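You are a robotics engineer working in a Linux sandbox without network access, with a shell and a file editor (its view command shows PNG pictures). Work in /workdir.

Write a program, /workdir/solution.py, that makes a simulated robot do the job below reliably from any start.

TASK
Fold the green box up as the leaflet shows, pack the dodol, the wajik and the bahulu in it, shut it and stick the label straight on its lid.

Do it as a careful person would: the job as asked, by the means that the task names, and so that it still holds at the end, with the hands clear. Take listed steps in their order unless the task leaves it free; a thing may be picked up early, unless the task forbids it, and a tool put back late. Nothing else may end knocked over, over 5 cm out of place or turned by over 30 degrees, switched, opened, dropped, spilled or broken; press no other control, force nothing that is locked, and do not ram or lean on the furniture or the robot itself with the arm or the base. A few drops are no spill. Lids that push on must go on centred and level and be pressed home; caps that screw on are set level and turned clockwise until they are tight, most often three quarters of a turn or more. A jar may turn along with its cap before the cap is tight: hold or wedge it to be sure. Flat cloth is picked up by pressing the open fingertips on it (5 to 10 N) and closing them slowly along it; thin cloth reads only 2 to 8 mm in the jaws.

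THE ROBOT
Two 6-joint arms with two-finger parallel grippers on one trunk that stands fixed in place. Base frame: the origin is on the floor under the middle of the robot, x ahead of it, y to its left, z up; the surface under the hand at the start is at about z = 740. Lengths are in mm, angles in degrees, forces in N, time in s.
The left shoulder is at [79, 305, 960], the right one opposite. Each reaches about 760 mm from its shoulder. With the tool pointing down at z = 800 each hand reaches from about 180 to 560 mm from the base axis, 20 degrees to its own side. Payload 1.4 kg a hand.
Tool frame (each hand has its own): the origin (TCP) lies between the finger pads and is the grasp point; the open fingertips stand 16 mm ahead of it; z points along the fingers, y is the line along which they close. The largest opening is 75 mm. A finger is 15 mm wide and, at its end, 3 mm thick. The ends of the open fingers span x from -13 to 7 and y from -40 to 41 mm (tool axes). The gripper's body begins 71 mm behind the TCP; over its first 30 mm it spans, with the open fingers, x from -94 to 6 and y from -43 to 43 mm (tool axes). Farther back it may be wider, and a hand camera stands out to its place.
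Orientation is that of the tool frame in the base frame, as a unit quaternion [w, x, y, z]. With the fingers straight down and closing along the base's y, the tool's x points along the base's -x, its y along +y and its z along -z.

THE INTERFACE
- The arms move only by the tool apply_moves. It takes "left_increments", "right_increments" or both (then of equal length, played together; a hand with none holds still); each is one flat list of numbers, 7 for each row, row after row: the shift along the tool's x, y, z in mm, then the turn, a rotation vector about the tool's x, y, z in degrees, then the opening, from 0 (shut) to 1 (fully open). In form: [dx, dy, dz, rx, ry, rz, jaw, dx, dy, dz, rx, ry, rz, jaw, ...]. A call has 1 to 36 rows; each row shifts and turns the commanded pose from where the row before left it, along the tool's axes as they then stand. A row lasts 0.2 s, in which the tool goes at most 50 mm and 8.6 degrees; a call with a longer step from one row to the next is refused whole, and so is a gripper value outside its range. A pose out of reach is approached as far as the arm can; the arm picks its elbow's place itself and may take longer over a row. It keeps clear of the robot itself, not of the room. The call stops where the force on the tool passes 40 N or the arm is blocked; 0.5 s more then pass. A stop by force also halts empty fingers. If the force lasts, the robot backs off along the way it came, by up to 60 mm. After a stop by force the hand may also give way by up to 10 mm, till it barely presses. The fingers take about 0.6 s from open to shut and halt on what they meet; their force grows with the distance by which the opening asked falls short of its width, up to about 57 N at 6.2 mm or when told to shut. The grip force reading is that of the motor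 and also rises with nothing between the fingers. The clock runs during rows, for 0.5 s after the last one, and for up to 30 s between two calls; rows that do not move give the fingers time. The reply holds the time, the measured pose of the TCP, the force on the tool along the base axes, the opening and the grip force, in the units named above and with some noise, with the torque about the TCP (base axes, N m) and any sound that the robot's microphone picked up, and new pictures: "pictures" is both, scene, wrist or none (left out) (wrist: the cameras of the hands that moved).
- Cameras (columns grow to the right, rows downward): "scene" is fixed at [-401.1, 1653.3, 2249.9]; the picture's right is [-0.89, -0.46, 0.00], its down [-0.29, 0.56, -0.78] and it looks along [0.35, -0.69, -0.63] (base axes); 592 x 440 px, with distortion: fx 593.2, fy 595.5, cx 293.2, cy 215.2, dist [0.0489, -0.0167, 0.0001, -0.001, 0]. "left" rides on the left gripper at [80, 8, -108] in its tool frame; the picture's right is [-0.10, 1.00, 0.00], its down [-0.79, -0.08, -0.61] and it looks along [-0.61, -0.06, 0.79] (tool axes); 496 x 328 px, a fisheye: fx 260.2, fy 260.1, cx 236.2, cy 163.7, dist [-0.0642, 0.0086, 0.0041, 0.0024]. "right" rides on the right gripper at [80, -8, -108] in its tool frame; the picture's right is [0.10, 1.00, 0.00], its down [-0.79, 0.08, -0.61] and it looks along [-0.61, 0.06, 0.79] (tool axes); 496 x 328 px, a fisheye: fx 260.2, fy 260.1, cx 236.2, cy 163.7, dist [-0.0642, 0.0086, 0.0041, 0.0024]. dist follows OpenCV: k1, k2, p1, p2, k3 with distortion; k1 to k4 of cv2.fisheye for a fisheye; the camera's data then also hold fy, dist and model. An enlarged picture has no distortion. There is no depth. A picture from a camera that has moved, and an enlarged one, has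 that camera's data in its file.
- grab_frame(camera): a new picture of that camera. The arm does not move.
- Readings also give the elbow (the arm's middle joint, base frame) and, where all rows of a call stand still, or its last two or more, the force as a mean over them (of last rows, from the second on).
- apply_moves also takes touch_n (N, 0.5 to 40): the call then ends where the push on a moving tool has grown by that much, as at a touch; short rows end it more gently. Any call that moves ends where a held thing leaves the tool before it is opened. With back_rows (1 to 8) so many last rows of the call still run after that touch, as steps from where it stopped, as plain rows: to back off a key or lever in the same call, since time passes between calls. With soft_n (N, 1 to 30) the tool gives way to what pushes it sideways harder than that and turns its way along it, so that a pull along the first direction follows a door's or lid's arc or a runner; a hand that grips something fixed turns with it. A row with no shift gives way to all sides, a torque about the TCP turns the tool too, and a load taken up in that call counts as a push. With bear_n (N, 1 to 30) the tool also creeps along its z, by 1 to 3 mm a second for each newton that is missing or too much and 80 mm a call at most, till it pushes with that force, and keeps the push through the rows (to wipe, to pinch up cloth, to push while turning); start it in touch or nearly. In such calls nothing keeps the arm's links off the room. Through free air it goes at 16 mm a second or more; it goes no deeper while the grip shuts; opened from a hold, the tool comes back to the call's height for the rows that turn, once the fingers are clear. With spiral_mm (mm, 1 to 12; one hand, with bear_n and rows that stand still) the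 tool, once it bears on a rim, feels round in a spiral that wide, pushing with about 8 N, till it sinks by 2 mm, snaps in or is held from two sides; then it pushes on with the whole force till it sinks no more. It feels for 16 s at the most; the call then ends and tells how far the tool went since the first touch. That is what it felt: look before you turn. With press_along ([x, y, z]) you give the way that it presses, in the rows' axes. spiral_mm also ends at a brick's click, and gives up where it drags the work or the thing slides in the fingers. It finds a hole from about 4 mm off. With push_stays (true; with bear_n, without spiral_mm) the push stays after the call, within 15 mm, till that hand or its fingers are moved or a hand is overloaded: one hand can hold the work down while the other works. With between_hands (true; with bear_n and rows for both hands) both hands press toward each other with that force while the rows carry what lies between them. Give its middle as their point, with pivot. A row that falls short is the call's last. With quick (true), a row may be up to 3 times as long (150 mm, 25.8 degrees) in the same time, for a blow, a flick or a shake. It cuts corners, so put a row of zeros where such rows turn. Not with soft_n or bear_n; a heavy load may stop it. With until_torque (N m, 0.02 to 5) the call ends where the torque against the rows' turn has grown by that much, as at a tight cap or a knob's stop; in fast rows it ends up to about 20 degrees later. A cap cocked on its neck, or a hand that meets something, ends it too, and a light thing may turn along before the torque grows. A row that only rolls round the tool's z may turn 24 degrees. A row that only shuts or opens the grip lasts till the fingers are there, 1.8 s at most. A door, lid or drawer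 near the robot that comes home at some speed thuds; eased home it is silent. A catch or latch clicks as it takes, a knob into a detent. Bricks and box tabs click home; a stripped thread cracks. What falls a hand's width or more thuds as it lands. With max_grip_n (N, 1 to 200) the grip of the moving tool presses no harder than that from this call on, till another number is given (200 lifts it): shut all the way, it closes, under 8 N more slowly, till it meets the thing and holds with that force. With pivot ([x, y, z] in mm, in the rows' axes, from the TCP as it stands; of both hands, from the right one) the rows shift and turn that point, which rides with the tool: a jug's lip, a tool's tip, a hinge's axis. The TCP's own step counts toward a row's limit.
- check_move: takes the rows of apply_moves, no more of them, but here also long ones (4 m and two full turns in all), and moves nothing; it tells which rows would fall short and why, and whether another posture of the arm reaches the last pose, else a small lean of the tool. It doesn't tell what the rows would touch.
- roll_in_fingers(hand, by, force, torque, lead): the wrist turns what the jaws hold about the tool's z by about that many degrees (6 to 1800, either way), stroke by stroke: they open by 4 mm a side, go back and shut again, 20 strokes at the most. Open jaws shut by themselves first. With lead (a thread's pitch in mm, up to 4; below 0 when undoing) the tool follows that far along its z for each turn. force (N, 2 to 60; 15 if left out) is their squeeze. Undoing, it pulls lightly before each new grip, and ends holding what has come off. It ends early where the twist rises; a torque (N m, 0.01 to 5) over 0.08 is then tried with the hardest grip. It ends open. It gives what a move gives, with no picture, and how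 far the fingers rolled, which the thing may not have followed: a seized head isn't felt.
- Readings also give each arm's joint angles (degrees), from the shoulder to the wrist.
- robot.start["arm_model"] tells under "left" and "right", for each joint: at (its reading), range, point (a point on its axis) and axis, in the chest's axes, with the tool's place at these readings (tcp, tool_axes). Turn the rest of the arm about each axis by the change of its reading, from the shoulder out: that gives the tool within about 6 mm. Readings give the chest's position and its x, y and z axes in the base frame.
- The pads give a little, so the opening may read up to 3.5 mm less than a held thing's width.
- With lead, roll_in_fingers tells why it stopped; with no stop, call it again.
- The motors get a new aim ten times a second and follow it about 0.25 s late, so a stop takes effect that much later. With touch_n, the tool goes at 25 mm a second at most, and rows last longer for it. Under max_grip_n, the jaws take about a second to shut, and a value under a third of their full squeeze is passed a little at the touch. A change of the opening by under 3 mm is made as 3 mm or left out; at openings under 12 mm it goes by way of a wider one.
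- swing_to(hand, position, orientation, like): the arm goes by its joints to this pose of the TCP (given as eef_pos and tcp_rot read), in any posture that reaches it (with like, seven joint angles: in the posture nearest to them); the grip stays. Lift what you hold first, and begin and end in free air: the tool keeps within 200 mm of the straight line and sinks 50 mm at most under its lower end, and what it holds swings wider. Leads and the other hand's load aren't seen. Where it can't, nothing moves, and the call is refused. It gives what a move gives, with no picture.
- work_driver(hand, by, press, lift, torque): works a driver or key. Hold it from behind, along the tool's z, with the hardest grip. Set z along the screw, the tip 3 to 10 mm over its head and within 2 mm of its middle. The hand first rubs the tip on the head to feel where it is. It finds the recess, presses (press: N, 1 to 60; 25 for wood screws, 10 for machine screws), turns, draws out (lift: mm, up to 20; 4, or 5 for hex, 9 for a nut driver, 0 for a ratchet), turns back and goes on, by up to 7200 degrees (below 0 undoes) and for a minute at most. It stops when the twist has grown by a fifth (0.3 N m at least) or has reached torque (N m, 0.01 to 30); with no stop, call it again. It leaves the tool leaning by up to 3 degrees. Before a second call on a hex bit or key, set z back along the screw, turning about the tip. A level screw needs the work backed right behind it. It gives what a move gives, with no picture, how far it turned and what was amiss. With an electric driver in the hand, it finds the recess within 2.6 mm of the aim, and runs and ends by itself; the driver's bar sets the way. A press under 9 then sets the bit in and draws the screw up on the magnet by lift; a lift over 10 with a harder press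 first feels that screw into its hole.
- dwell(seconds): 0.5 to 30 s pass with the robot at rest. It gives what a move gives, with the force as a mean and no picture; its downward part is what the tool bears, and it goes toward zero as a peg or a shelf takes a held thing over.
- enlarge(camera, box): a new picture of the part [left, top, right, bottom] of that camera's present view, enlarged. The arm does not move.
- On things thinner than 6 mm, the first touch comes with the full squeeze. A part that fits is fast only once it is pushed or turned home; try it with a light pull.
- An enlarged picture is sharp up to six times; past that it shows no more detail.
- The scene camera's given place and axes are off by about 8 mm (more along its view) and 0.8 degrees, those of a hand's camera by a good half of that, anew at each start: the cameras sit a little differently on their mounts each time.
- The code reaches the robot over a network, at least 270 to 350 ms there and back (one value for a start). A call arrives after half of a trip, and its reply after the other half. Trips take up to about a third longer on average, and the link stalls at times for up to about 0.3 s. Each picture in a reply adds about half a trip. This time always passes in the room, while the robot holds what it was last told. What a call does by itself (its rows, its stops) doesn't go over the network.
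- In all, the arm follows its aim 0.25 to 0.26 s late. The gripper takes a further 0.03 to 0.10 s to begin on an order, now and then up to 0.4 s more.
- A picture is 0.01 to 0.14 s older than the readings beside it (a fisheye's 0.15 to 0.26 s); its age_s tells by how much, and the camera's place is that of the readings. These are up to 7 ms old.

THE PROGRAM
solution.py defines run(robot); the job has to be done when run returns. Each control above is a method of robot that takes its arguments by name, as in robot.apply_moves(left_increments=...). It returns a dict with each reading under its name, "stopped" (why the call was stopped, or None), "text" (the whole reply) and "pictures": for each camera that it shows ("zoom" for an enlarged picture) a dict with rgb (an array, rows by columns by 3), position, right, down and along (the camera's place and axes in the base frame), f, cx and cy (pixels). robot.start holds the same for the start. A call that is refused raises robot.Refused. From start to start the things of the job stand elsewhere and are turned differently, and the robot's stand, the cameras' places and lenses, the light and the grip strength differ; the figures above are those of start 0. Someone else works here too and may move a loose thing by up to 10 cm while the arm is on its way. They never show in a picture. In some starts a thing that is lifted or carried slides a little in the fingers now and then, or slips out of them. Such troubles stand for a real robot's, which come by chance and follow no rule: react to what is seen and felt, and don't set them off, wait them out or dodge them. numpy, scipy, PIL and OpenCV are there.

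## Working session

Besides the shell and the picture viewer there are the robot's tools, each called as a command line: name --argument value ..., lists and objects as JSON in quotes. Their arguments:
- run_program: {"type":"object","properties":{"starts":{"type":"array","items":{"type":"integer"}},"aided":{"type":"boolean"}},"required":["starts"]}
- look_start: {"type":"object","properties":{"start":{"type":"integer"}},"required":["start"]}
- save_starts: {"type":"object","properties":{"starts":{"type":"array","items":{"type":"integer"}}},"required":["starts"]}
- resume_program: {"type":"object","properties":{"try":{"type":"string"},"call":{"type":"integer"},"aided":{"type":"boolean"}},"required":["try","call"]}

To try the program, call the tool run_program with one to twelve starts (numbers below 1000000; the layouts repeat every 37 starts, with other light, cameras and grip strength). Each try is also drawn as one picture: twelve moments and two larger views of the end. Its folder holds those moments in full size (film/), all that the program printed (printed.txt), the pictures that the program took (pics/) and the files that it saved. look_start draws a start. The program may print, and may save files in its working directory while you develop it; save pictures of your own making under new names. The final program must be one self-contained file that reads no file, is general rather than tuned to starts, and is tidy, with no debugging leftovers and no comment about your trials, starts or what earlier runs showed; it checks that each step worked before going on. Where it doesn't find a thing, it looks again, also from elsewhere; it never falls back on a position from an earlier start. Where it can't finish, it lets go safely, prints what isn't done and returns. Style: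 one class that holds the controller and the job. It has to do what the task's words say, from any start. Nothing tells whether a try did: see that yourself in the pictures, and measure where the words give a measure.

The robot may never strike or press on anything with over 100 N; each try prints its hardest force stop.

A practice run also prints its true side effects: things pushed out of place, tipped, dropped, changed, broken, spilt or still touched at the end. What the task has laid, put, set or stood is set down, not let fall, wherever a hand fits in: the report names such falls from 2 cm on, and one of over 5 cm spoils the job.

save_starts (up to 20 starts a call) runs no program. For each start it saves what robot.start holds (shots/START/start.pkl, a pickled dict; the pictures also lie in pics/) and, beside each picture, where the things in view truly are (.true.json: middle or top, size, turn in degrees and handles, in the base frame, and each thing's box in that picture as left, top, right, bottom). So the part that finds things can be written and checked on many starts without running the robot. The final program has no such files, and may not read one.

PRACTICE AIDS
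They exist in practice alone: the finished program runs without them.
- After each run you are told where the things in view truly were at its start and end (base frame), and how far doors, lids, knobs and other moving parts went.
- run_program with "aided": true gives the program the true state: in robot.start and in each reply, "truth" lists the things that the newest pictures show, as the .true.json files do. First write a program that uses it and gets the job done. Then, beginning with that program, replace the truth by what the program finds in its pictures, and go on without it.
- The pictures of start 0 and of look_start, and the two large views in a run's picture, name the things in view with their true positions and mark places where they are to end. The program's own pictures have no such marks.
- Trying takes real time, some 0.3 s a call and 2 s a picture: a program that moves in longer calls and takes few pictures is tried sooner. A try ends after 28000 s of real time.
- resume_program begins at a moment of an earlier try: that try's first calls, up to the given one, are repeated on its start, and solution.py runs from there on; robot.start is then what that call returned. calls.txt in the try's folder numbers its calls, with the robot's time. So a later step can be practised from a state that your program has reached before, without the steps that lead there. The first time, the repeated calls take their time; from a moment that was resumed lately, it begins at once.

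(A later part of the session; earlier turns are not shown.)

run_program --starts '[0,2,3,5,7,9,13,15,21,24]' --aided true

```text
start 0: the program ran to its end; ended at 943 s after 295 calls; force stops 0; side effects: none; picture: runs/028_start0/film.png
truly, at the start (base frame, mm): green box middle [363.0, 128.0, 741.0], turned -136.0 degrees; dodol middle [545.0, 493.0, 749.0], turned -83.0 degrees; green box inside top [366.0, 125.0, 743.0], turned -136.0 degrees; wajik middle [359.0, 400.0, 749.0], turned -155.0 degrees; bahulu middle [269.0, 335.0, 749.0], turned -15.0 degrees; label middle [366.0, -204.0, 815.0], turned -61.0 degrees; green box right outer wall middle [270.0, 37.0, 741.0], turned to -0.0 degrees (shut 90.0, open 0.0); green box right wall top middle [245.0, 13.0, 741.0], turned to 0.0 degrees (shut 90.0, open 0.0); green box right inner wall middle [221.0, -11.0, 741.0], turned to 0.0 degrees (shut 90.0, open 0.0); green box right back ear middle [337.0, -15.0, 741.0], turned to 0.0 degrees (shut 90.0, open 0.0); green box right front ear middle [219.0, 105.0, 741.0], turned to -0.0 degrees (shut 90.0, open 0.0); green box left front ear middle [390.0, 271.0, 741.0], turned to -0.0 degrees (shut 90.0, open 0.0); green box right lid wing middle [403.0, -71.0, 741.0], turned to 0.0 degrees (shut 90.0, open 0.0); green box back wall middle [423.0, 66.0, 741.0], turned to -0.0 degrees (shut 90.0, open 0.0); green box front wall middle [304.0, 189.0, 741.0], turned to 0.0 degrees (shut 90.0, open 0.0); green box left wall top middle [481.0, 243.0, 741.0], turned to 0.0 degrees (shut 90.0, open 0.0)
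truly, at the end (base frame, mm): green box middle [379.0, 142.0, 741.0], turned -124.0 degrees; dodol middle [545.0, 493.0, 749.0], turned -83.0 degrees; green box inside top [382.0, 140.0, 743.0], turned -124.0 degrees; wajik middle [359.0, 400.0, 749.0], turned -155.0 degrees; bahulu middle [269.0, 335.0, 749.0], turned -15.0 degrees; label middle [366.0, -204.0, 815.0], turned -61.0 degrees; green box left inner wall middle [440.0, 232.0, 808.0], turned to 72.2 degrees (shut 90.0, open 0.0); green box front wall middle [330.0, 175.0, 772.0], turned to 80.7 degrees (shut 90.0, open 0.0); green box left front ear middle [405.0, 244.0, 775.0], turned to 79.2 degrees (shut 90.0, open 0.0); green box lid middle [439.0, 101.0, 855.0], turned to -0.7 degrees (shut 90.0, open 0.0); green box left wall top middle [456.0, 256.0, 794.0], turned to 35.7 degrees (shut 90.0, open 0.0); green box left outer wall middle [445.0, 240.0, 766.0], turned to 51.3 degrees (shut 90.0, open 0.0); green box left back ear middle [464.0, 204.0, 775.0], turned to 79.4 degrees (shut 90.0, open 0.0); green box left lid wing middle [501.0, 192.0, 856.0], turned to 0.3 degrees (shut 90.0, open 0.0); green box back wall middle [427.0, 109.0, 773.0], turned to 81.0 degrees (shut 90.0, open 0.0); green box tuck flap middle [448.0, 95.0, 935.0], turned to 4.0 degrees (shut 90.0, open 0.0)
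truly, parts that move: green box right outer wall turns from 90 (shut) to 0 (open) degrees: -0 at the start, -0.1 to 2.3 on the way, 0 at the end; green box right wall top turns from 90 (shut) to 0 (open) degrees: 0 at the start, -0.7 to 0.5 on the way, 0.4 at the end; green box right inner wall turns from 90 (shut) to 0 (open) degrees: 0 at the start, -0.4 to 47.7 on the way, 22 at the end; green box right back ear turns from 90 (shut) to 0 (open) degrees: 0 at the start, -28.2 to 131.5 on the way, 76.9 at the end; green box right front ear turns from 90 (shut) to 0 (open) degrees: -0 at the start, -12.5 to 128.7 on the way, 76.1 at the end; green box left front ear turns from 90 (shut) to 0 (open) degrees: -0 at the start, -12.5 to 129.8 on the way, 79.2 at the end; green box right lid wing turns from 90 (shut) to 0 (open) degrees: 0 at the start, 0 to 0.8 on the way, 0.5 at the end; green box back wall turns from 90 (shut) to 0 (open) degrees: -0 at the start, -0 to 148.3 on the way, 81 at the end

start 2: the program ran to its end; ended at 980 s after 303 calls; force stops 1, the hardest at 42 N; side effects: none; picture: runs/028_start2/film.png
truly, at the start (base frame, mm): green box middle [368.0, -205.0, 741.0], turned -57.0 degrees; dodol middle [448.0, 173.0, 749.0], turned 96.0 degrees; green box inside top [371.0, -202.0, 743.0], turned -57.0 degrees; wajik middle [352.0, 300.0, 749.0], turned -130.0 degrees; bahulu middle [301.0, 168.0, 749.0], turned 129.0 degrees; label middle [506.0, -430.0, 815.0], turned -124.0 degrees; green box front wall middle [297.0, -252.0, 741.0], turned to 0.0 degrees (shut 90.0, open 0.0); green box back wall middle [440.0, -157.0, 741.0], turned to -0.0 degrees (shut 90.0, open 0.0); green box left front ear middle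 [232.0, -152.0, 741.0], turned to -0.0 degrees (shut 90.0, open 0.0); green box left outer wall middle [296.0, -96.0, 741.0], turned to -0.0 degrees (shut 90.0, open 0.0); green box right front ear middle [363.0, -350.0, 741.0], turned to -0.0 degrees (shut 90.0, open 0.0); green box right outer wall middle [440.0, -313.0, 741.0], turned to -0.0 degrees (shut 90.0, open 0.0); green box left wall top middle [277.0, -67.0, 741.0], turned to 0.0 degrees (shut 90.0, open 0.0); green box left inner wall middle [258.0, -39.0, 741.0], turned to 0.0 degrees (shut 90.0, open 0.0); green box left back ear middle [373.0, -59.0, 741.0], turned to 0.0 degrees (shut 90.0, open 0.0); green box right back ear middle [504.0, -257.0, 741.0], turned to 0.0 degrees (shut 90.0, open 0.0)
truly, at the end (base frame, mm): green box middle [401.0, -164.0, 742.0], turned -106.0 degrees; dodol middle [448.0, 173.0, 749.0], turned 96.0 degrees; green box inside top [405.0, -165.0, 743.0], turned -106.0 degrees; wajik middle [352.0, 300.0, 749.0], turned -130.0 degrees; bahulu middle [301.0, 168.0, 749.0], turned 129.0 degrees; label middle [506.0, -430.0, 815.0], turned -124.0 degrees; green box right wall top middle [357.0, -323.0, 742.0], turned to 1.3 degrees (shut 90.0, open 0.0); green box right outer wall middle [366.0, -289.0, 741.0], turned to -0.0 degrees (shut 90.0, open 0.0); green box right inner wall middle [348.0, -353.0, 755.0], turned to 23.5 degrees (shut 90.0, open 0.0); green box right front ear middle [339.0, -252.0, 775.0], turned to 72.1 degrees (shut 90.0, open 0.0); green box right back ear middle [409.0, -274.0, 775.0], turned to 67.9 degrees (shut 90.0, open 0.0); green box left inner wall middle [431.0, -58.0, 810.0], turned to 70.9 degrees (shut 90.0, open 0.0); green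 box left front ear middle [394.0, -61.0, 775.0], turned to 84.4 degrees (shut 90.0, open 0.0); green box front wall middle [345.0, -148.0, 772.0], turned to 80.7 degrees (shut 90.0, open 0.0); green box right lid wing middle [441.0, -290.0, 856.0], turned to 1.0 degrees (shut 90.0, open 0.0); green box left outer wall middle [433.0, -50.0, 766.0], turned to 51.4 degrees (shut 90.0, open 0.0)
truly, parts that move: green box front wall turns from 90 (shut) to 0 (open) degrees: 0 at the start, 0 to 139.6 on the way, 80.7 at the end; green box back wall turns from 90 (shut) to 0 (open) degrees: -0 at the start, -0.1 to 148.8 on the way, 76.2 at the end; green box left front ear turns from 90 (shut) to 0 (open) degrees: -0 at the start, -6.7 to 143.9 on the way, 84.4 at the end; green box left outer wall turns from 90 (shut) to 0 (open) degrees: -0 at the start, -0 to 90.5 on the way, 51.4 at the end; green box right front ear turns from 90 (shut) to 0 (open) degrees: -0 at the start, -6.7 to 127.1 on the way, 72.1 at the end; green box right outer wall turns from 90 (shut) to 0 (open) degrees: -0 at the start, -10.1 to 3 on the way, -0 at the end; green box left wall top turns from 90 (shut) to 0 (open) degrees: 0 at the start, -2.1 to 61.4 on the way, 34.6 at the end; green box left inner wall turns from 90 (shut) to 0 (open) degrees: 0 at the start, -0.5 to 124 on the way, 70.9 at the end

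start 3: the program ran to its end; ended at 1051 s after 335 calls; force stops 2, the hardest at 40 N; side effects: none; picture: runs/028_start3/film.png
truly, at the start (base frame, mm): green box middle [425.0, -61.0, 741.0], turned 50.0 degrees; dodol middle [594.0, 240.0, 749.0], turned -135.0 degrees; green box inside top [422.0, -59.0, 743.0], turned 50.0 degrees; wajik middle [632.0, 362.0, 749.0], turned 104.0 degrees; bahulu middle [391.0, 324.0, 749.0], turned 154.0 degrees; label middle [432.0, -320.0, 815.0], turned -127.0 degrees; label feeder middle [467.0, -345.0, 777.0], turned -127.0 degrees; green box left inner wall middle [298.0, -214.0, 741.0], turned to 0.0 degrees (shut 90.0, open 0.0); green box left front ear middle [414.0, -206.0, 741.0], turned to -0.0 degrees (shut 90.0, open 0.0); green box left wall top middle [320.0, -188.0, 741.0], turned to 0.0 degrees (shut 90.0, open 0.0); green box left outer wall middle [342.0, -161.0, 741.0], turned to -0.0 degrees (shut 90.0, open 0.0); green box left back ear middle [285.0, -98.0, 741.0], turned to 0.0 degrees (shut 90.0, open 0.0); green box front wall middle [491.0, -116.0, 741.0], turned to 0.0 degrees (shut 90.0, open 0.0)
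truly, at the end (base frame, mm): green box middle [440.0, 0.0, 742.0], turned -98.0 degrees; dodol middle [594.0, 240.0, 749.0], turned -135.0 degrees; green box inside top [444.0, -1.0, 743.0], turned -98.0 degrees; wajik middle [632.0, 362.0, 749.0], turned 104.0 degrees; bahulu middle [391.0, 324.0, 749.0], turned 154.0 degrees; label middle [432.0, -320.0, 815.0], turned -127.0 degrees; green box left inner wall middle [455.0, 109.0, 808.0], turned to 72.8 degrees (shut 90.0, open 0.0); green box left front ear middle [420.0, 102.0, 774.0], turned to 81.0 degrees (shut 90.0, open 0.0); green box front wall middle [383.0, 8.0, 773.0], turned to 83.3 degrees (shut 90.0, open 0.0); green box left wall top middle [459.0, 137.0, 794.0], turned to 36.1 degrees (shut 90.0, open 0.0); green box left outer wall middle [457.0, 117.0, 766.0], turned to 50.4 degrees (shut 90.0, open 0.0); green box left back ear middle [488.0, 93.0, 774.0], turned to 80.6 degrees (shut 90.0, open 0.0); green box lid middle [508.0, -10.0, 856.0], turned to -0.3 degrees (shut 90.0, open 0.0); green box left lid wing middle [523.0, 100.0, 856.0], turned to 0.2 degrees (shut 90.0, open 0.0); green box back wall middle [497.0, -8.0, 773.0], turned to 82.9 degrees (shut 90.0, open 0.0); green box tuck flap middle [521.0, -11.0, 935.0], turned to -7.0 degrees (shut 90.0, open 0.0)
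truly, parts that move: green box left inner wall turns from 90 (shut) to 0 (open) degrees: 0 at the start, 0 to 124.6 on the way, 72.8 at the end; green box left front ear turns from 90 (shut) to 0 (open) degrees: -0 at the start, -7.8 to 128.3 on the way, 81 at the end; green box left wall top turns from 90 (shut) to 0 (open) degrees: 0 at the start, -1.4 to 64.6 on the way, 36.1 at the end; green box left outer wall turns from 90 (shut) to 0 (open) degrees: -0 at the start, -0.1 to 91.6 on the way, 50.4 at the end; green box left back ear turns from 90 (shut) to 0 (open) degrees: 0 at the start, -23.1 to 131.8 on the way, 80.6 at the end; green box front wall turns from 90 (shut) to 0 (open) degrees: 0 at the start, 0 to 140.2 on the way, 83.3 at the end; green box left lid wing turns from 90 (shut) to 0 (open) degrees: -0 at the start, -0 to 0.2 on the way, 0.2 at the end; green box tuck flap turns from 90 (shut) to 0 (open) degrees: -0 at the start, -15 to 62.1 on the way, -7 at the end

start 5: the program ran to its end; ended at 1071 s after 372 calls; force stops 0; side effects: none; picture: runs/028_start5/film.png
truly, at the start (base frame, mm): green box middle [461.0, 50.0, 741.0], turned 141.0 degrees; dodol middle [574.0, 288.0, 749.0], turned 101.0 degrees; green box inside top [458.0, 47.0, 743.0], turned 141.0 degrees; wajik middle [310.0, 352.0, 749.0], turned 12.0 degrees; bahulu middle [222.0, 249.0, 749.0], turned -156.0 degrees; label middle [351.0, -298.0, 815.0], turned -94.0 degrees; green box right lid wing middle [269.0, -14.0, 741.0], turned to 0.0 degrees (shut 90.0, open 0.0); green box right inner wall middle [305.0, 174.0, 741.0], turned to 0.0 degrees (shut 90.0, open 0.0); green box right wall top middle [332.0, 153.0, 741.0],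 turned to 0.0 degrees (shut 90.0, open 0.0); green box lid middle [355.0, -82.0, 741.0], turned to -0.0 degrees (shut 90.0, open 0.0); green box tuck flap middle [305.0, -145.0, 741.0], turned to -0.0 degrees (shut 90.0, open 0.0); green box right back ear middle [316.0, 58.0, 741.0], turned to 0.0 degrees (shut 90.0, open 0.0); green box right front ear middle [420.0, 190.0, 741.0], turned to -0.0 degrees (shut 90.0, open 0.0); green box right outer wall middle [359.0, 131.0, 741.0], turned to -0.0 degrees (shut 90.0, open 0.0); green box back wall middle [408.0, -17.0, 741.0], turned to -0.0 degrees (shut 90.0, open 0.0); green box left lid wing middle [441.0, -151.0, 741.0], turned to 0.0 degrees (shut 90.0, open 0.0)
truly, at the end (base frame, mm): green box middle [420.0, 55.0, 742.0], turned -123.0 degrees; dodol middle [574.0, 288.0, 749.0], turned 101.0 degrees; green box inside top [423.0, 53.0, 743.0], turned -123.0 degrees; wajik middle [310.0, 352.0, 749.0], turned 12.0 degrees; bahulu middle [222.0, 249.0, 749.0], turned -156.0 degrees; label middle [351.0, -298.0, 815.0], turned -94.0 degrees; green box right wall top middle [330.0, -83.0, 742.0], turned to 1.3 degrees (shut 90.0, open 0.0); green box right outer wall middle [349.0, -54.0, 741.0], turned to -0.0 degrees (shut 90.0, open 0.0); green box right inner wall middle [313.0, -110.0, 755.0], turned to 23.2 degrees (shut 90.0, open 0.0); green box right front ear middle [337.0, -11.0, 774.0], turned to 77.2 degrees (shut 90.0, open 0.0); green box right back ear middle [394.0, -50.0, 774.0], turned to 72.5 degrees (shut 90.0, open 0.0); green box left inner wall middle [479.0, 147.0, 809.0], turned to 72.9 degrees (shut 90.0, open 0.0); green box right lid wing middle [418.0, -76.0, 856.0], turned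 to -0.2 degrees (shut 90.0, open 0.0); green box left front ear middle [445.0, 156.0, 774.0], turned to 81.8 degrees (shut 90.0, open 0.0); green box front wall middle [372.0, 86.0, 773.0], turned to 84.2 degrees (shut 90.0, open 0.0); green box left outer wall middle [484.0, 154.0, 766.0], turned to 51.0 degrees (shut 90.0, open 0.0)
truly, parts that move: green box right lid wing turns from 90 (shut) to 0 (open) degrees: 0 at the start, -0.2 to 0.3 on the way, -0.2 at the end; green box right inner wall turns from 90 (shut) to 0 (open) degrees: 0 at the start, -0.1 to 48.2 on the way, 23.2 at the end; green box right wall top turns from 90 (shut) to 0 (open) degrees: 0 at the start, -0.5 to 5.4 on the way, 1.3 at the end; green box lid turns from 90 (shut) to 0 (open) degrees: -0 at the start, -0 to 6 on the way, 0.2 at the end; green box tuck flap turns from 90 (shut) to 0 (open) degrees: -0 at the start, -14.1 to 60.2 on the way, 6.1 at the end; green box right back ear turns from 90 (shut) to 0 (open) degrees: 0 at the start, -21 to 131.9 on the way, 72.5 at the end; green box right front ear turns from 90 (shut) to 0 (open) degrees: -0 at the start, -10.8 to 132.1 on the way, 77.2 at the end; green box right outer wall turns from 90 (shut) to 0 (open) degrees: -0 at the start, -6.8 to 1.7 on the way, -0 at the end

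start 7: the program ran to its end; ended at 1120 s after 342 calls; force stops 0; side effects: none; picture: runs/028_start7/film.png
truly, at the start (base frame, mm): green box middle [438.0, -87.0, 741.0], turned -5.0 degrees; dodol middle [251.0, 119.0, 749.0], turned -156.0 degrees; green box inside top [438.0, -83.0, 743.0], turned -5.0 degrees; wajik middle [406.0, 273.0, 749.0], turned -165.0 degrees; bahulu middle [267.0, 279.0, 749.0], turned 99.0 degrees; label middle [509.0, -365.0, 815.0], turned -96.0 degrees; green box left lid wing middle [342.0, 91.0, 741.0], turned to 0.0 degrees (shut 90.0, open 0.0); green box tuck flap middle [459.0, 162.0, 741.0], turned to -0.0 degrees (shut 90.0, open 0.0); green box left front ear middle [313.0, -161.0, 741.0], turned to -0.0 degrees (shut 90.0, open 0.0); green box left outer wall middle [308.0, -76.0, 741.0], turned to -0.0 degrees (shut 90.0, open 0.0); green box left wall top middle [274.0, -73.0, 741.0], turned to 0.0 degrees (shut 90.0, open 0.0); green box lid middle [452.0, 82.0, 741.0], turned to -0.0 degrees (shut 90.0, open 0.0); green box left inner wall middle [240.0, -70.0, 741.0], turned to 0.0 degrees (shut 90.0, open 0.0); green box front wall middle [431.0, -172.0, 741.0], turned to 0.0 degrees (shut 90.0, open 0.0); green box left back ear middle [327.0, 7.0, 741.0], turned to 0.0 degrees (shut 90.0, open 0.0); green box back wall middle [445.0, -2.0, 741.0], turned to -0.0 degrees (shut 90.0, open 0.0)
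truly, at the end (base frame, mm): green box middle [393.0, -181.0, 742.0], turned -93.0 degrees; dodol middle [251.0, 119.0, 749.0], turned -156.0 degrees; green box inside top [397.0, -181.0, 743.0], turned -93.0 degrees; wajik middle [406.0, 273.0, 749.0], turned -165.0 degrees; bahulu middle [267.0, 279.0, 749.0], turned 99.0 degrees; label middle [509.0, -365.0, 815.0], turned -96.0 degrees; green box right outer wall middle [386.0, -311.0, 741.0], turned to -0.0 degrees (shut 90.0, open 0.0); green box right back ear middle [423.0, -283.0, 775.0], turned to 77.1 degrees (shut 90.0, open 0.0); green box right front ear middle [351.0, -281.0, 775.0], turned to 71.0 degrees (shut 90.0, open 0.0); green box right wall top middle [384.0, -345.0, 742.0], turned to 1.2 degrees (shut 90.0, open 0.0); green box right inner wall middle [383.0, -378.0, 753.0], turned to 19.6 degrees (shut 90.0, open 0.0); green box right lid wing middle [456.0, -294.0, 856.0], turned to 6.9 degrees (shut 90.0, open 0.0); green box left inner wall middle [398.0, -72.0, 808.0], turned to 73.1 degrees (shut 90.0, open 0.0); green box front wall middle [334.0, -178.0, 772.0], turned to 80.9 degrees (shut 90.0, open 0.0); green box left front ear middle [362.0, -80.0, 775.0], turned to 79.3 degrees (shut 90.0, open 0.0); green box lid middle [464.0, -184.0, 856.0], turned to -0.8 degrees (shut 90.0, open 0.0)
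truly, parts that move: green box left lid wing turns from 90 (shut) to 0 (open) degrees: 0 at the start, 0 to 0.8 on the way, 0.7 at the end; green box tuck flap turns from 90 (shut) to 0 (open) degrees: -0 at the start, -11.8 to 52.9 on the way, 5.3 at the end; green box left front ear turns from 90 (shut) to 0 (open) degrees: -0 at the start, -12 to 126.9 on the way, 79.3 at the end; green box left outer wall turns from 90 (shut) to 0 (open) degrees: -0 at the start, -8.9 to 90.6 on the way, 90.4 at the end; green box left wall top turns from 90 (shut) to 0 (open) degrees: 0 at the start, -3.2 to 62.9 on the way, 35.1 at the end; green box lid turns from 90 (shut) to 0 (open) degrees: -0 at the start, -1.2 to 6.4 on the way, -0.8 at the end; green box left inner wall turns from 90 (shut) to 0 (open) degrees: 0 at the start, -0.4 to 125.5 on the way, 73.1 at the end; green box front wall turns from 90 (shut) to 0 (open) degrees: 0 at the start, 0 to 142.2 on the way, 80.9 at the end

start 9: the program ran to its end; ended at 989 s after 323 calls; force stops 3, the hardest at 45 N; side effects: raya box right inner is still touched; picture: runs/028_start9/film.png
truly, at the start (base frame, mm): green box middle [311.0, 24.0, 741.0], turned -86.0 degrees; dodol middle [483.0, 202.0, 749.0], turned -97.0 degrees; green box inside top [315.0, 25.0, 743.0], turned -86.0 degrees; wajik middle [446.0, 346.0, 749.0], turned 127.0 degrees; bahulu middle [280.0, 440.0, 749.0], turned -47.0 degrees; label middle [361.0, -349.0, 815.0], turned -69.0 degrees; green box right front ear middle [234.0, -99.0, 741.0], turned to -0.0 degrees (shut 90.0, open 0.0); green box right outer wall middle [319.0, -105.0, 741.0], turned to -0.0 degrees (shut 90.0, open 0.0); green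 box front wall middle [226.0, 19.0, 741.0], turned to 0.0 degrees (shut 90.0, open 0.0); green box right wall top middle [321.0, -140.0, 741.0], turned to 0.0 degrees (shut 90.0, open 0.0); green box left inner wall middle [299.0, 223.0, 741.0], turned to 0.0 degrees (shut 90.0, open 0.0); green box right inner wall middle [323.0, -174.0, 741.0], turned to 0.0 degrees (shut 90.0, open 0.0); green box right back ear middle [402.0, -89.0, 741.0], turned to 0.0 degrees (shut 90.0, open 0.0); green box left wall top middle [301.0, 189.0, 741.0], turned to 0.0 degrees (shut 90.0, open 0.0); green box back wall middle [396.0, 30.0, 741.0], turned to -0.0 degrees (shut 90.0, open 0.0); green box left outer wall middle [303.0, 154.0, 741.0], turned to -0.0 degrees (shut 90.0, open 0.0)
truly, at the end (base frame, mm): green box middle [292.0, 2.0, 741.0], turned -81.0 degrees; dodol middle [482.0, 203.0, 749.0], turned -97.0 degrees; green box inside top [296.0, 2.0, 743.0], turned -81.0 degrees; wajik middle [446.0, 346.0, 749.0], turned 127.0 degrees; label middle [361.0, -349.0, 815.0], turned -69.0 degrees; green box right inner wall middle [309.0, -110.0, 814.0], turned to 89.1 degrees (shut 90.0, open 0.0); green box left front ear middle [241.0, 97.0, 775.0], turned to 71.6 degrees (shut 90.0, open 0.0); green box left back ear middle [313.0, 107.0, 775.0], turned to 75.1 degrees (shut 90.0, open 0.0); green box right wall top middle [313.0, -135.0, 795.0], turned to 6.7 degrees (shut 90.0, open 0.0); green box left outer wall middle [273.0, 130.0, 742.0], turned to 0.0 degrees (shut 90.0, open 0.0); green box right front ear middle [272.0, -102.0, 775.0], turned to 80.2 degrees (shut 90.0, open 0.0); green box left wall top middle [268.0, 165.0, 742.0], turned to 0.8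 degrees (shut 90.0, open 0.0); green box right back ear middle [342.0, -88.0, 775.0], turned to 88.0 degrees (shut 90.0, open 0.0); green box right outer wall middle [310.0, -114.0, 767.0], turned to 53.3 degrees (shut 90.0, open 0.0); green box right lid wing middle [383.0, -96.0, 855.0], turned to -1.4 degrees (shut 90.0, open 0.0); green box left inner wall middle [263.0, 194.0, 757.0], turned to 29.4 degrees (shut 90.0, open 0.0)
truly, parts that move: green box right front ear turns from 90 (shut) to 0 (open) degrees: -0 at the start, -53 to 126.5 on the way, 80.2 at the end; green box right outer wall turns from 90 (shut) to 0 (open) degrees: -0 at the start, -0.1 to 92.6 on the way, 53.3 at the end; green box front wall turns from 90 (shut) to 0 (open) degrees: 0 at the start, 0 to 142.5 on the way, 84.8 at the end; green box right wall top turns from 90 (shut) to 0 (open) degrees: 0 at the start, -13.7 to 43.4 on the way, 6.7 at the end; green box left inner wall turns from 90 (shut) to 0 (open) degrees: 0 at the start, -0.2 to 56.1 on the way, 29.4 at the end; green box right inner wall turns from 90 (shut) to 0 (open) degrees: 0 at the start, -0.1 to 124.5 on the way, 89.1 at the end; green box right back ear turns from 90 (shut) to 0 (open) degrees: 0 at the start, -22.4 to 152.3 on the way, 88 at the end; green box left wall top turns from 90 (shut) to 0 (open) degrees: 0 at the start, 0 to 10.3 on the way, 0.8 at the end

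start 13: the program ran to its end; ended at 882 s after 278 calls; force stops 0; side effects: none; picture: runs/028_start13/film.png
truly, at the start (base frame, mm): green box middle [419.0, 20.0, 741.0], turned 156.0 degrees; dodol middle [578.0, 381.0, 749.0], turned 107.0 degrees; green box inside top [417.0, 17.0, 743.0], turned 156.0 degrees; wajik middle [562.0, 247.0, 749.0], turned 161.0 degrees; bahulu middle [400.0, 222.0, 749.0], turned 97.0 degrees; label middle [435.0, -444.0, 815.0], turned -57.0 degrees; green box lid middle [351.0, -135.0, 741.0], turned to -0.0 degrees (shut 90.0, open 0.0); green box right lid wing middle [250.0, -91.0, 741.0], turned to 0.0 degrees (shut 90.0, open 0.0); green box back wall middle [384.0, -58.0, 741.0], turned to -0.0 degrees (shut 90.0, open 0.0); green box tuck flap middle [319.0, -209.0, 741.0], turned to -0.0 degrees (shut 90.0, open 0.0); green box right back ear middle [276.0, -9.0, 741.0], turned to 0.0 degrees (shut 90.0, open 0.0); green box right front ear middle [344.0, 145.0, 741.0], turned to -0.0 degrees (shut 90.0, open 0.0); green box left lid wing middle [452.0, -179.0, 741.0], turned to 0.0 degrees (shut 90.0, open 0.0); green box front wall middle [453.0, 98.0, 741.0], turned to 0.0 degrees (shut 90.0, open 0.0); green box left back ear middle [494.0, -104.0, 741.0], turned to 0.0 degrees (shut 90.0, open 0.0); green box right outer wall middle [300.0, 72.0, 741.0], turned to -0.0 degrees (shut 90.0, open 0.0)
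truly, at the end (base frame, mm): green box middle [444.0, -52.0, 741.0], turned -109.0 degrees; dodol middle [578.0, 381.0, 749.0], turned 107.0 degrees; green box inside top [448.0, -53.0, 743.0], turned -109.0 degrees; wajik middle [562.0, 247.0, 749.0], turned 161.0 degrees; bahulu middle [400.0, 222.0, 749.0], turned 97.0 degrees; label middle [435.0, -444.0, 815.0], turned -57.0 degrees; green box right back ear middle [444.0, -162.0, 774.0], turned to 67.7 degrees (shut 90.0, open 0.0); green box right wall top middle [391.0, -208.0, 742.0], turned to 1.0 degrees (shut 90.0, open 0.0); green box right outer wall middle [402.0, -175.0, 742.0], turned to 0.7 degrees (shut 90.0, open 0.0); green box right inner wall middle [382.0, -237.0, 757.0], turned to 25.9 degrees (shut 90.0, open 0.0); green box right front ear middle [380.0, -137.0, 774.0], turned to 75.5 degrees (shut 90.0, open 0.0); green box left inner wall middle [479.0, 53.0, 809.0], turned to 75.2 degrees (shut 90.0, open 0.0); green box right lid wing middle [472.0, -178.0, 856.0], turned to 1.2 degrees (shut 90.0, open 0.0); green box left front ear middle [443.0, 52.0, 774.0], turned to 81.9 degrees (shut 90.0, open 0.0); green box front wall middle [390.0, -34.0, 773.0], turned to 84.3 degrees (shut 90.0, open 0.0); green box left lid wing middle [543.0, 31.0, 856.0], turned to 0.6 degrees (shut 90.0, open 0.0)
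truly, parts that move: green box lid turns from 90 (shut) to 0 (open) degrees: -0 at the start, -0.3 to 6.4 on the way, -0.3 at the end; green box right lid wing turns from 90 (shut) to 0 (open) degrees: 0 at the start, 0 to 1.4 on the way, 1.2 at the end; green box back wall turns from 90 (shut) to 0 (open) degrees: -0 at the start, -0 to 148.6 on the way, 78.4 at the end; green box tuck flap turns from 90 (shut) to 0 (open) degrees: -0 at the start, -11.8 to 51.8 on the way, 4.5 at the end; green box right back ear turns from 90 (shut) to 0 (open) degrees: 0 at the start, -29.5 to 115.3 on the way, 67.7 at the end; green box right front ear turns from 90 (shut) to 0 (open) degrees: -0 at the start, -11 to 129.1 on the way, 75.5 at the end; green box left lid wing turns from 90 (shut) to 0 (open) degrees: 0 at the start, 0 to 5.3 on the way, 0.6 at the end; green box front wall turns from 90 (shut) to 0 (open) degrees: 0 at the start, 0 to 141.7 on the way, 84.3 at the end

start 15: the program ran to its end; ended at 1038 s after 322 calls; force stops 0; side effects: none; picture: runs/028_start15/film.png
truly, at the start (base frame, mm): green box middle [514.0, 98.0, 741.0], turned 135.0 degrees; dodol middle [667.0, 267.0, 749.0], turned 68.0 degrees; green box inside top [512.0, 95.0, 743.0], turned 135.0 degrees; wajik middle [398.0, 494.0, 749.0], turned -56.0 degrees; bahulu middle [487.0, 371.0, 749.0], turned -44.0 degrees; label middle [536.0, -284.0, 815.0], turned -66.0 degrees; green box right inner wall middle [373.0, 237.0, 741.0], turned to 0.0 degrees (shut 90.0, open 0.0); green box right wall top middle [397.0, 213.0, 741.0], turned to 0.0 degrees (shut 90.0, open 0.0); green box right outer wall middle [422.0, 189.0, 741.0], turned to -0.0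 degrees (shut 90.0, open 0.0); green box right lid wing middle [317.0, 54.0, 741.0], turned to 0.0 degrees (shut 90.0, open 0.0); green box right back ear middle [371.0, 121.0, 741.0], turned to 0.0 degrees (shut 90.0, open 0.0); green box tuck flap middle [339.0, -80.0, 741.0], turned to -0.0 degrees (shut 90.0, open 0.0); green box lid middle [395.0, -23.0, 741.0], turned to -0.0 degrees (shut 90.0, open 0.0); green box right front ear middle [489.0, 241.0, 741.0], turned to -0.0 degrees (shut 90.0, open 0.0); green box back wall middle [454.0, 37.0, 741.0], turned to -0.0 degrees (shut 90.0, open 0.0); green box left lid wing middle [474.0, -101.0, 741.0], turned to 0.0 degrees (shut 90.0, open 0.0)
truly, at the end (base frame, mm): green box middle [468.0, 21.0, 741.0], turned -110.0 degrees; dodol middle [667.0, 267.0, 749.0], turned 68.0 degrees; green box inside top [472.0, 19.0, 743.0], turned -110.0 degrees; wajik middle [398.0, 494.0, 749.0], turned -56.0 degrees; bahulu middle [487.0, 371.0, 749.0], turned -44.0 degrees; label middle [536.0, -284.0, 815.0], turned -66.0 degrees; green box left inner wall middle [506.0, 124.0, 808.0], turned to 72.1 degrees (shut 90.0, open 0.0); green box left front ear middle [470.0, 125.0, 774.0], turned to 81.7 degrees (shut 90.0, open 0.0); green box left back ear middle [533.0, 102.0, 774.0], turned to 82.1 degrees (shut 90.0, open 0.0); green box left wall top middle [515.0, 151.0, 793.0], turned to 35.8 degrees (shut 90.0, open 0.0); green box front wall middle [414.0, 40.0, 773.0], turned to 84.3 degrees (shut 90.0, open 0.0); green box left outer wall middle [508.0, 132.0, 766.0], turned to 50.1 degrees (shut 90.0, open 0.0); green box left lid wing middle [567.0, 102.0, 857.0], turned to -1.2 degrees (shut 90.0, open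 0.0); green box lid middle [529.0, -2.0, 856.0], turned to -0.4 degrees (shut 90.0, open 0.0); green box back wall middle [521.0, 1.0, 773.0], turned to 84.8 degrees (shut 90.0, open 0.0); green box tuck flap middle [533.0, -3.0, 936.0], turned to 7.7 degrees (shut 90.0, open 0.0)
truly, parts that move: green box right inner wall turns from 90 (shut) to 0 (open) degrees: 0 at the start, -0.1 to 47.9 on the way, 24.2 at the end; green box right wall top turns from 90 (shut) to 0 (open) degrees: 0 at the start, -0.4 to 1.1 on the way, 0.9 at the end; green box right outer wall turns from 90 (shut) to 0 (open) degrees: -0 at the start, -9.1 to 2 on the way, -0 at the end; green box right lid wing turns from 90 (shut) to 0 (open) degrees: 0 at the start, 0 to 1.3 on the way, 1.1 at the end; green box right back ear turns from 90 (shut) to 0 (open) degrees: 0 at the start, -18 to 124.3 on the way, 72 at the end; green box tuck flap turns from 90 (shut) to 0 (open) degrees: -0 at the start, -9.7 to 54.6 on the way, 7.7 at the end; green box lid turns from 90 (shut) to 0 (open) degrees: -0 at the start, -0.9 to 6 on the way, -0.4 at the end; green box right front ear turns from 90 (shut) to 0 (open) degrees: -0 at the start, -12 to 130.2 on the way, 76.4 at the end

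start 21: the program ran to its end; ended at 861 s after 297 calls; force stops 2, the hardest at 40 N; side effects: none; picture: runs/028_start21/film.png
truly, at the start (base frame, mm): green box middle [324.0, -73.0, 741.0], turned -74.0 degrees; dodol middle [523.0, 227.0, 749.0], turned -177.0 degrees; green box inside top [328.0, -72.0, 743.0], turned -74.0 degrees; wajik middle [301.0, 406.0, 749.0], turned -122.0 degrees; bahulu middle [433.0, 231.0, 749.0], turned -87.0 degrees; label middle [482.0, -347.0, 815.0], turned -82.0 degrees; green box front wall middle [242.0, -97.0, 741.0], turned to 0.0 degrees (shut 90.0, open 0.0); green box back wall middle [407.0, -50.0, 741.0], turned to -0.0 degrees (shut 90.0, open 0.0); green box right outer wall middle [360.0, -198.0, 741.0], turned to -0.0 degrees (shut 90.0, open 0.0); green box right front ear middle [276.0, -210.0, 741.0], turned to -0.0 degrees (shut 90.0, open 0.0); green box left outer wall middle [289.0, 52.0, 741.0], turned to -0.0 degrees (shut 90.0, open 0.0); green box right back ear middle [438.0, -164.0, 741.0], turned to 0.0 degrees (shut 90.0, open 0.0); green box left front ear middle [211.0, 18.0, 741.0], turned to -0.0 degrees (shut 90.0, open 0.0); green box left back ear middle [373.0, 64.0, 741.0], turned to 0.0 degrees (shut 90.0, open 0.0); green box right wall top middle [370.0, -232.0, 741.0], turned to 0.0 degrees (shut 90.0, open 0.0); green box lid middle [487.0, -27.0, 741.0], turned to -0.0 degrees (shut 90.0, open 0.0)
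truly, at the end (base frame, mm): green box middle [424.0, -49.0, 742.0], turned -59.0 degrees; dodol middle [518.0, 257.0, 749.0], turned -130.0 degrees; green box inside top [427.0, -47.0, 743.0], turned -59.0 degrees; wajik middle [301.0, 406.0, 749.0], turned -122.0 degrees; bahulu middle [430.0, 253.0, 749.0], turned -113.0 degrees; label middle [482.0, -347.0, 815.0], turned -82.0 degrees; green box right inner wall middle [525.0, -215.0, 758.0], turned to 27.5 degrees (shut 90.0, open 0.0); green box right wall top middle [509.0, -190.0, 742.0], turned to 3.8 degrees (shut 90.0, open 0.0); green box right outer wall middle [491.0, -160.0, 742.0], turned to -0.0 degrees (shut 90.0, open 0.0); green box right back ear middle [506.0, -117.0, 775.0], turned to 76.1 degrees (shut 90.0, open 0.0); green box right front ear middle [446.0, -160.0, 775.0], turned to 61.0 degrees (shut 90.0, open 0.0); green box left inner wall middle [367.0, 44.0, 807.0], turned to 76.4 degrees (shut 90.0, open 0.0); green box left front ear middle [342.0, 17.0, 775.0], turned to 79.2 degrees (shut 90.0, open 0.0); green box left wall top middle [352.0, 69.0, 794.0], turned to 35.0 degrees (shut 90.0, open 0.0); green box left lid wing middle [426.0, 82.0, 856.0], turned to 0.4 degrees (shut 90.0, open 0.0); green box right lid wing middle [541.0, -107.0, 856.0], turned to 0.1 degrees (shut 90.0, open 0.0)
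truly, parts that move: green box front wall turns from 90 (shut) to 0 (open) degrees: 0 at the start, 0 to 141 on the way, 76.8 at the end; green box back wall turns from 90 (shut) to 0 (open) degrees: -0 at the start, -0.1 to 148.4 on the way, 81.3 at the end; green box right outer wall turns from 90 (shut) to 0 (open) degrees: -0 at the start, -27.8 to 3.2 on the way, -0 at the end; green box right front ear turns from 90 (shut) to 0 (open) degrees: -0 at the start, -9.6 to 136.6 on the way, 61 at the end; green box left outer wall turns from 90 (shut) to 0 (open) degrees: -0 at the start, -0.1 to 93.2 on the way, 90.4 at the end; green box right back ear turns from 90 (shut) to 0 (open) degrees: 0 at the start, -28.5 to 129 on the way, 76.1 at the end; green box left front ear turns from 90 (shut) to 0 (open) degrees: -0 at the start, -9.6 to 116.8 on the way, 79.2 at the end; green box left back ear turns from 90 (shut) to 0 (open) degrees: 0 at the start, -28.5 to 128.9 on the way, 80 at the end

start 24: the program ran to its end; ended at 1360 s after 347 calls; force stops 0; side effects: none; picture: runs/028_start24/film.png
truly, at the start (base frame, mm): green box middle [444.0, -63.0, 741.0], turned 10.0 degrees; dodol middle [234.0, 240.0, 749.0], turned 16.0 degrees; green box inside top [443.0, -59.0, 743.0], turned 10.0 degrees; wajik middle [267.0, 352.0, 749.0], turned -16.0 degrees; bahulu middle [419.0, 328.0, 749.0], turned -37.0 degrees; label middle [439.0, -282.0, 815.0], turned -104.0 degrees; green box left outer wall middle [316.0, -86.0, 741.0], turned to -0.0 degrees (shut 90.0, open 0.0); green box left wall top middle [282.0, -93.0, 741.0], turned to 0.0 degrees (shut 90.0, open 0.0); green box left inner wall middle [248.0, -99.0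, 741.0], turned to 0.0 degrees (shut 90.0, open 0.0); green box left front ear middle [342.0, -167.0, 741.0], turned to -0.0 degrees (shut 90.0, open 0.0); green box left back ear middle [312.0, -2.0, 741.0], turned to 0.0 degrees (shut 90.0, open 0.0); green box front wall middle [459.0, -147.0, 741.0], turned to 0.0 degrees (shut 90.0, open 0.0); green box left lid wing middle [305.0, 84.0, 741.0], turned to 0.0 degrees (shut 90.0, open 0.0); green box back wall middle [429.0, 21.0, 741.0], turned to -0.0 degrees (shut 90.0, open 0.0); green box tuck flap middle [399.0, 183.0, 741.0], turned to -0.0 degrees (shut 90.0, open 0.0); green box lid middle [414.0, 104.0, 741.0], turned to -0.0 degrees (shut 90.0, open 0.0)
truly, at the end (base frame, mm): green box middle [303.0, -41.0, 742.0], turned -46.0 degrees; dodol middle [234.0, 240.0, 749.0], turned 16.0 degrees; green box inside top [306.0, -38.0, 743.0], turned -46.0 degrees; wajik middle [267.0, 352.0, 749.0], turned -16.0 degrees; bahulu middle [419.0, 328.0, 749.0], turned -37.0 degrees; label middle [439.0, -282.0, 815.0], turned -104.0 degrees; green box right lid wing middle [397.0, -103.0, 844.0], turned to 0.1 degrees (shut 90.0, open 0.0); green box right inner wall middle [441.0, -180.0, 756.0], turned to 26.3 degrees (shut 90.0, open 0.0); green box right wall top middle [419.0, -158.0, 742.0], turned to 0.8 degrees (shut 90.0, open 0.0); green box right back ear middle [427.0, -86.0, 772.0], turned to -1.4 degrees (shut 90.0, open 0.0); green box right front ear middle [344.0, -167.0, 771.0], turned to -1.1 degrees (shut 90.0, open 0.0); green box right outer wall middle [395.0, -134.0, 742.0], turned to -0.0 degrees (shut 90.0, open 0.0); label feeder middle [481.0, -292.0, 777.0], turned -104.0 degrees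; green box lid middle [320.0, -24.0, 844.0], turned to 44.5 degrees (shut 90.0, open 0.0); green box tuck flap middle [292.0, -52.0, 911.0], turned to -30.5 degrees (shut 90.0, open 0.0); green box back wall middle [343.0, -2.0, 773.0], turned to 86.4 degrees (shut 90.0, open 0.0)
truly, parts that move: green box left outer wall turns from 90 (shut) to 0 (open) degrees: -0 at the start, -0.1 to 0.7 on the way, 0.4 at the end; green box left wall top turns from 90 (shut) to 0 (open) degrees: 0 at the start, -0.1 to 8.1 on the way, 0.5 at the end; green box left inner wall turns from 90 (shut) to 0 (open) degrees: 0 at the start, -0.2 to 50.2 on the way, 25.8 at the end; green box left front ear turns from 90 (shut) to 0 (open) degrees: -0 at the start, -8 to -0 on the way, -1.1 at the end; green box left back ear turns from 90 (shut) to 0 (open) degrees: 0 at the start, -6.7 to 0.8 on the way, -6.7 at the end; green box front wall turns from 90 (shut) to 0 (open) degrees: 0 at the start, 0 to 139.5 on the way, 80.2 at the end; green box left lid wing turns from 90 (shut) to 0 (open) degrees: 0 at the start, -4.2 to 0.6 on the way, -1 at the end; green box back wall turns from 90 (shut) to 0 (open) degrees: -0 at the start, -0.1 to 139.4 on the way, 86.4 at the end
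```

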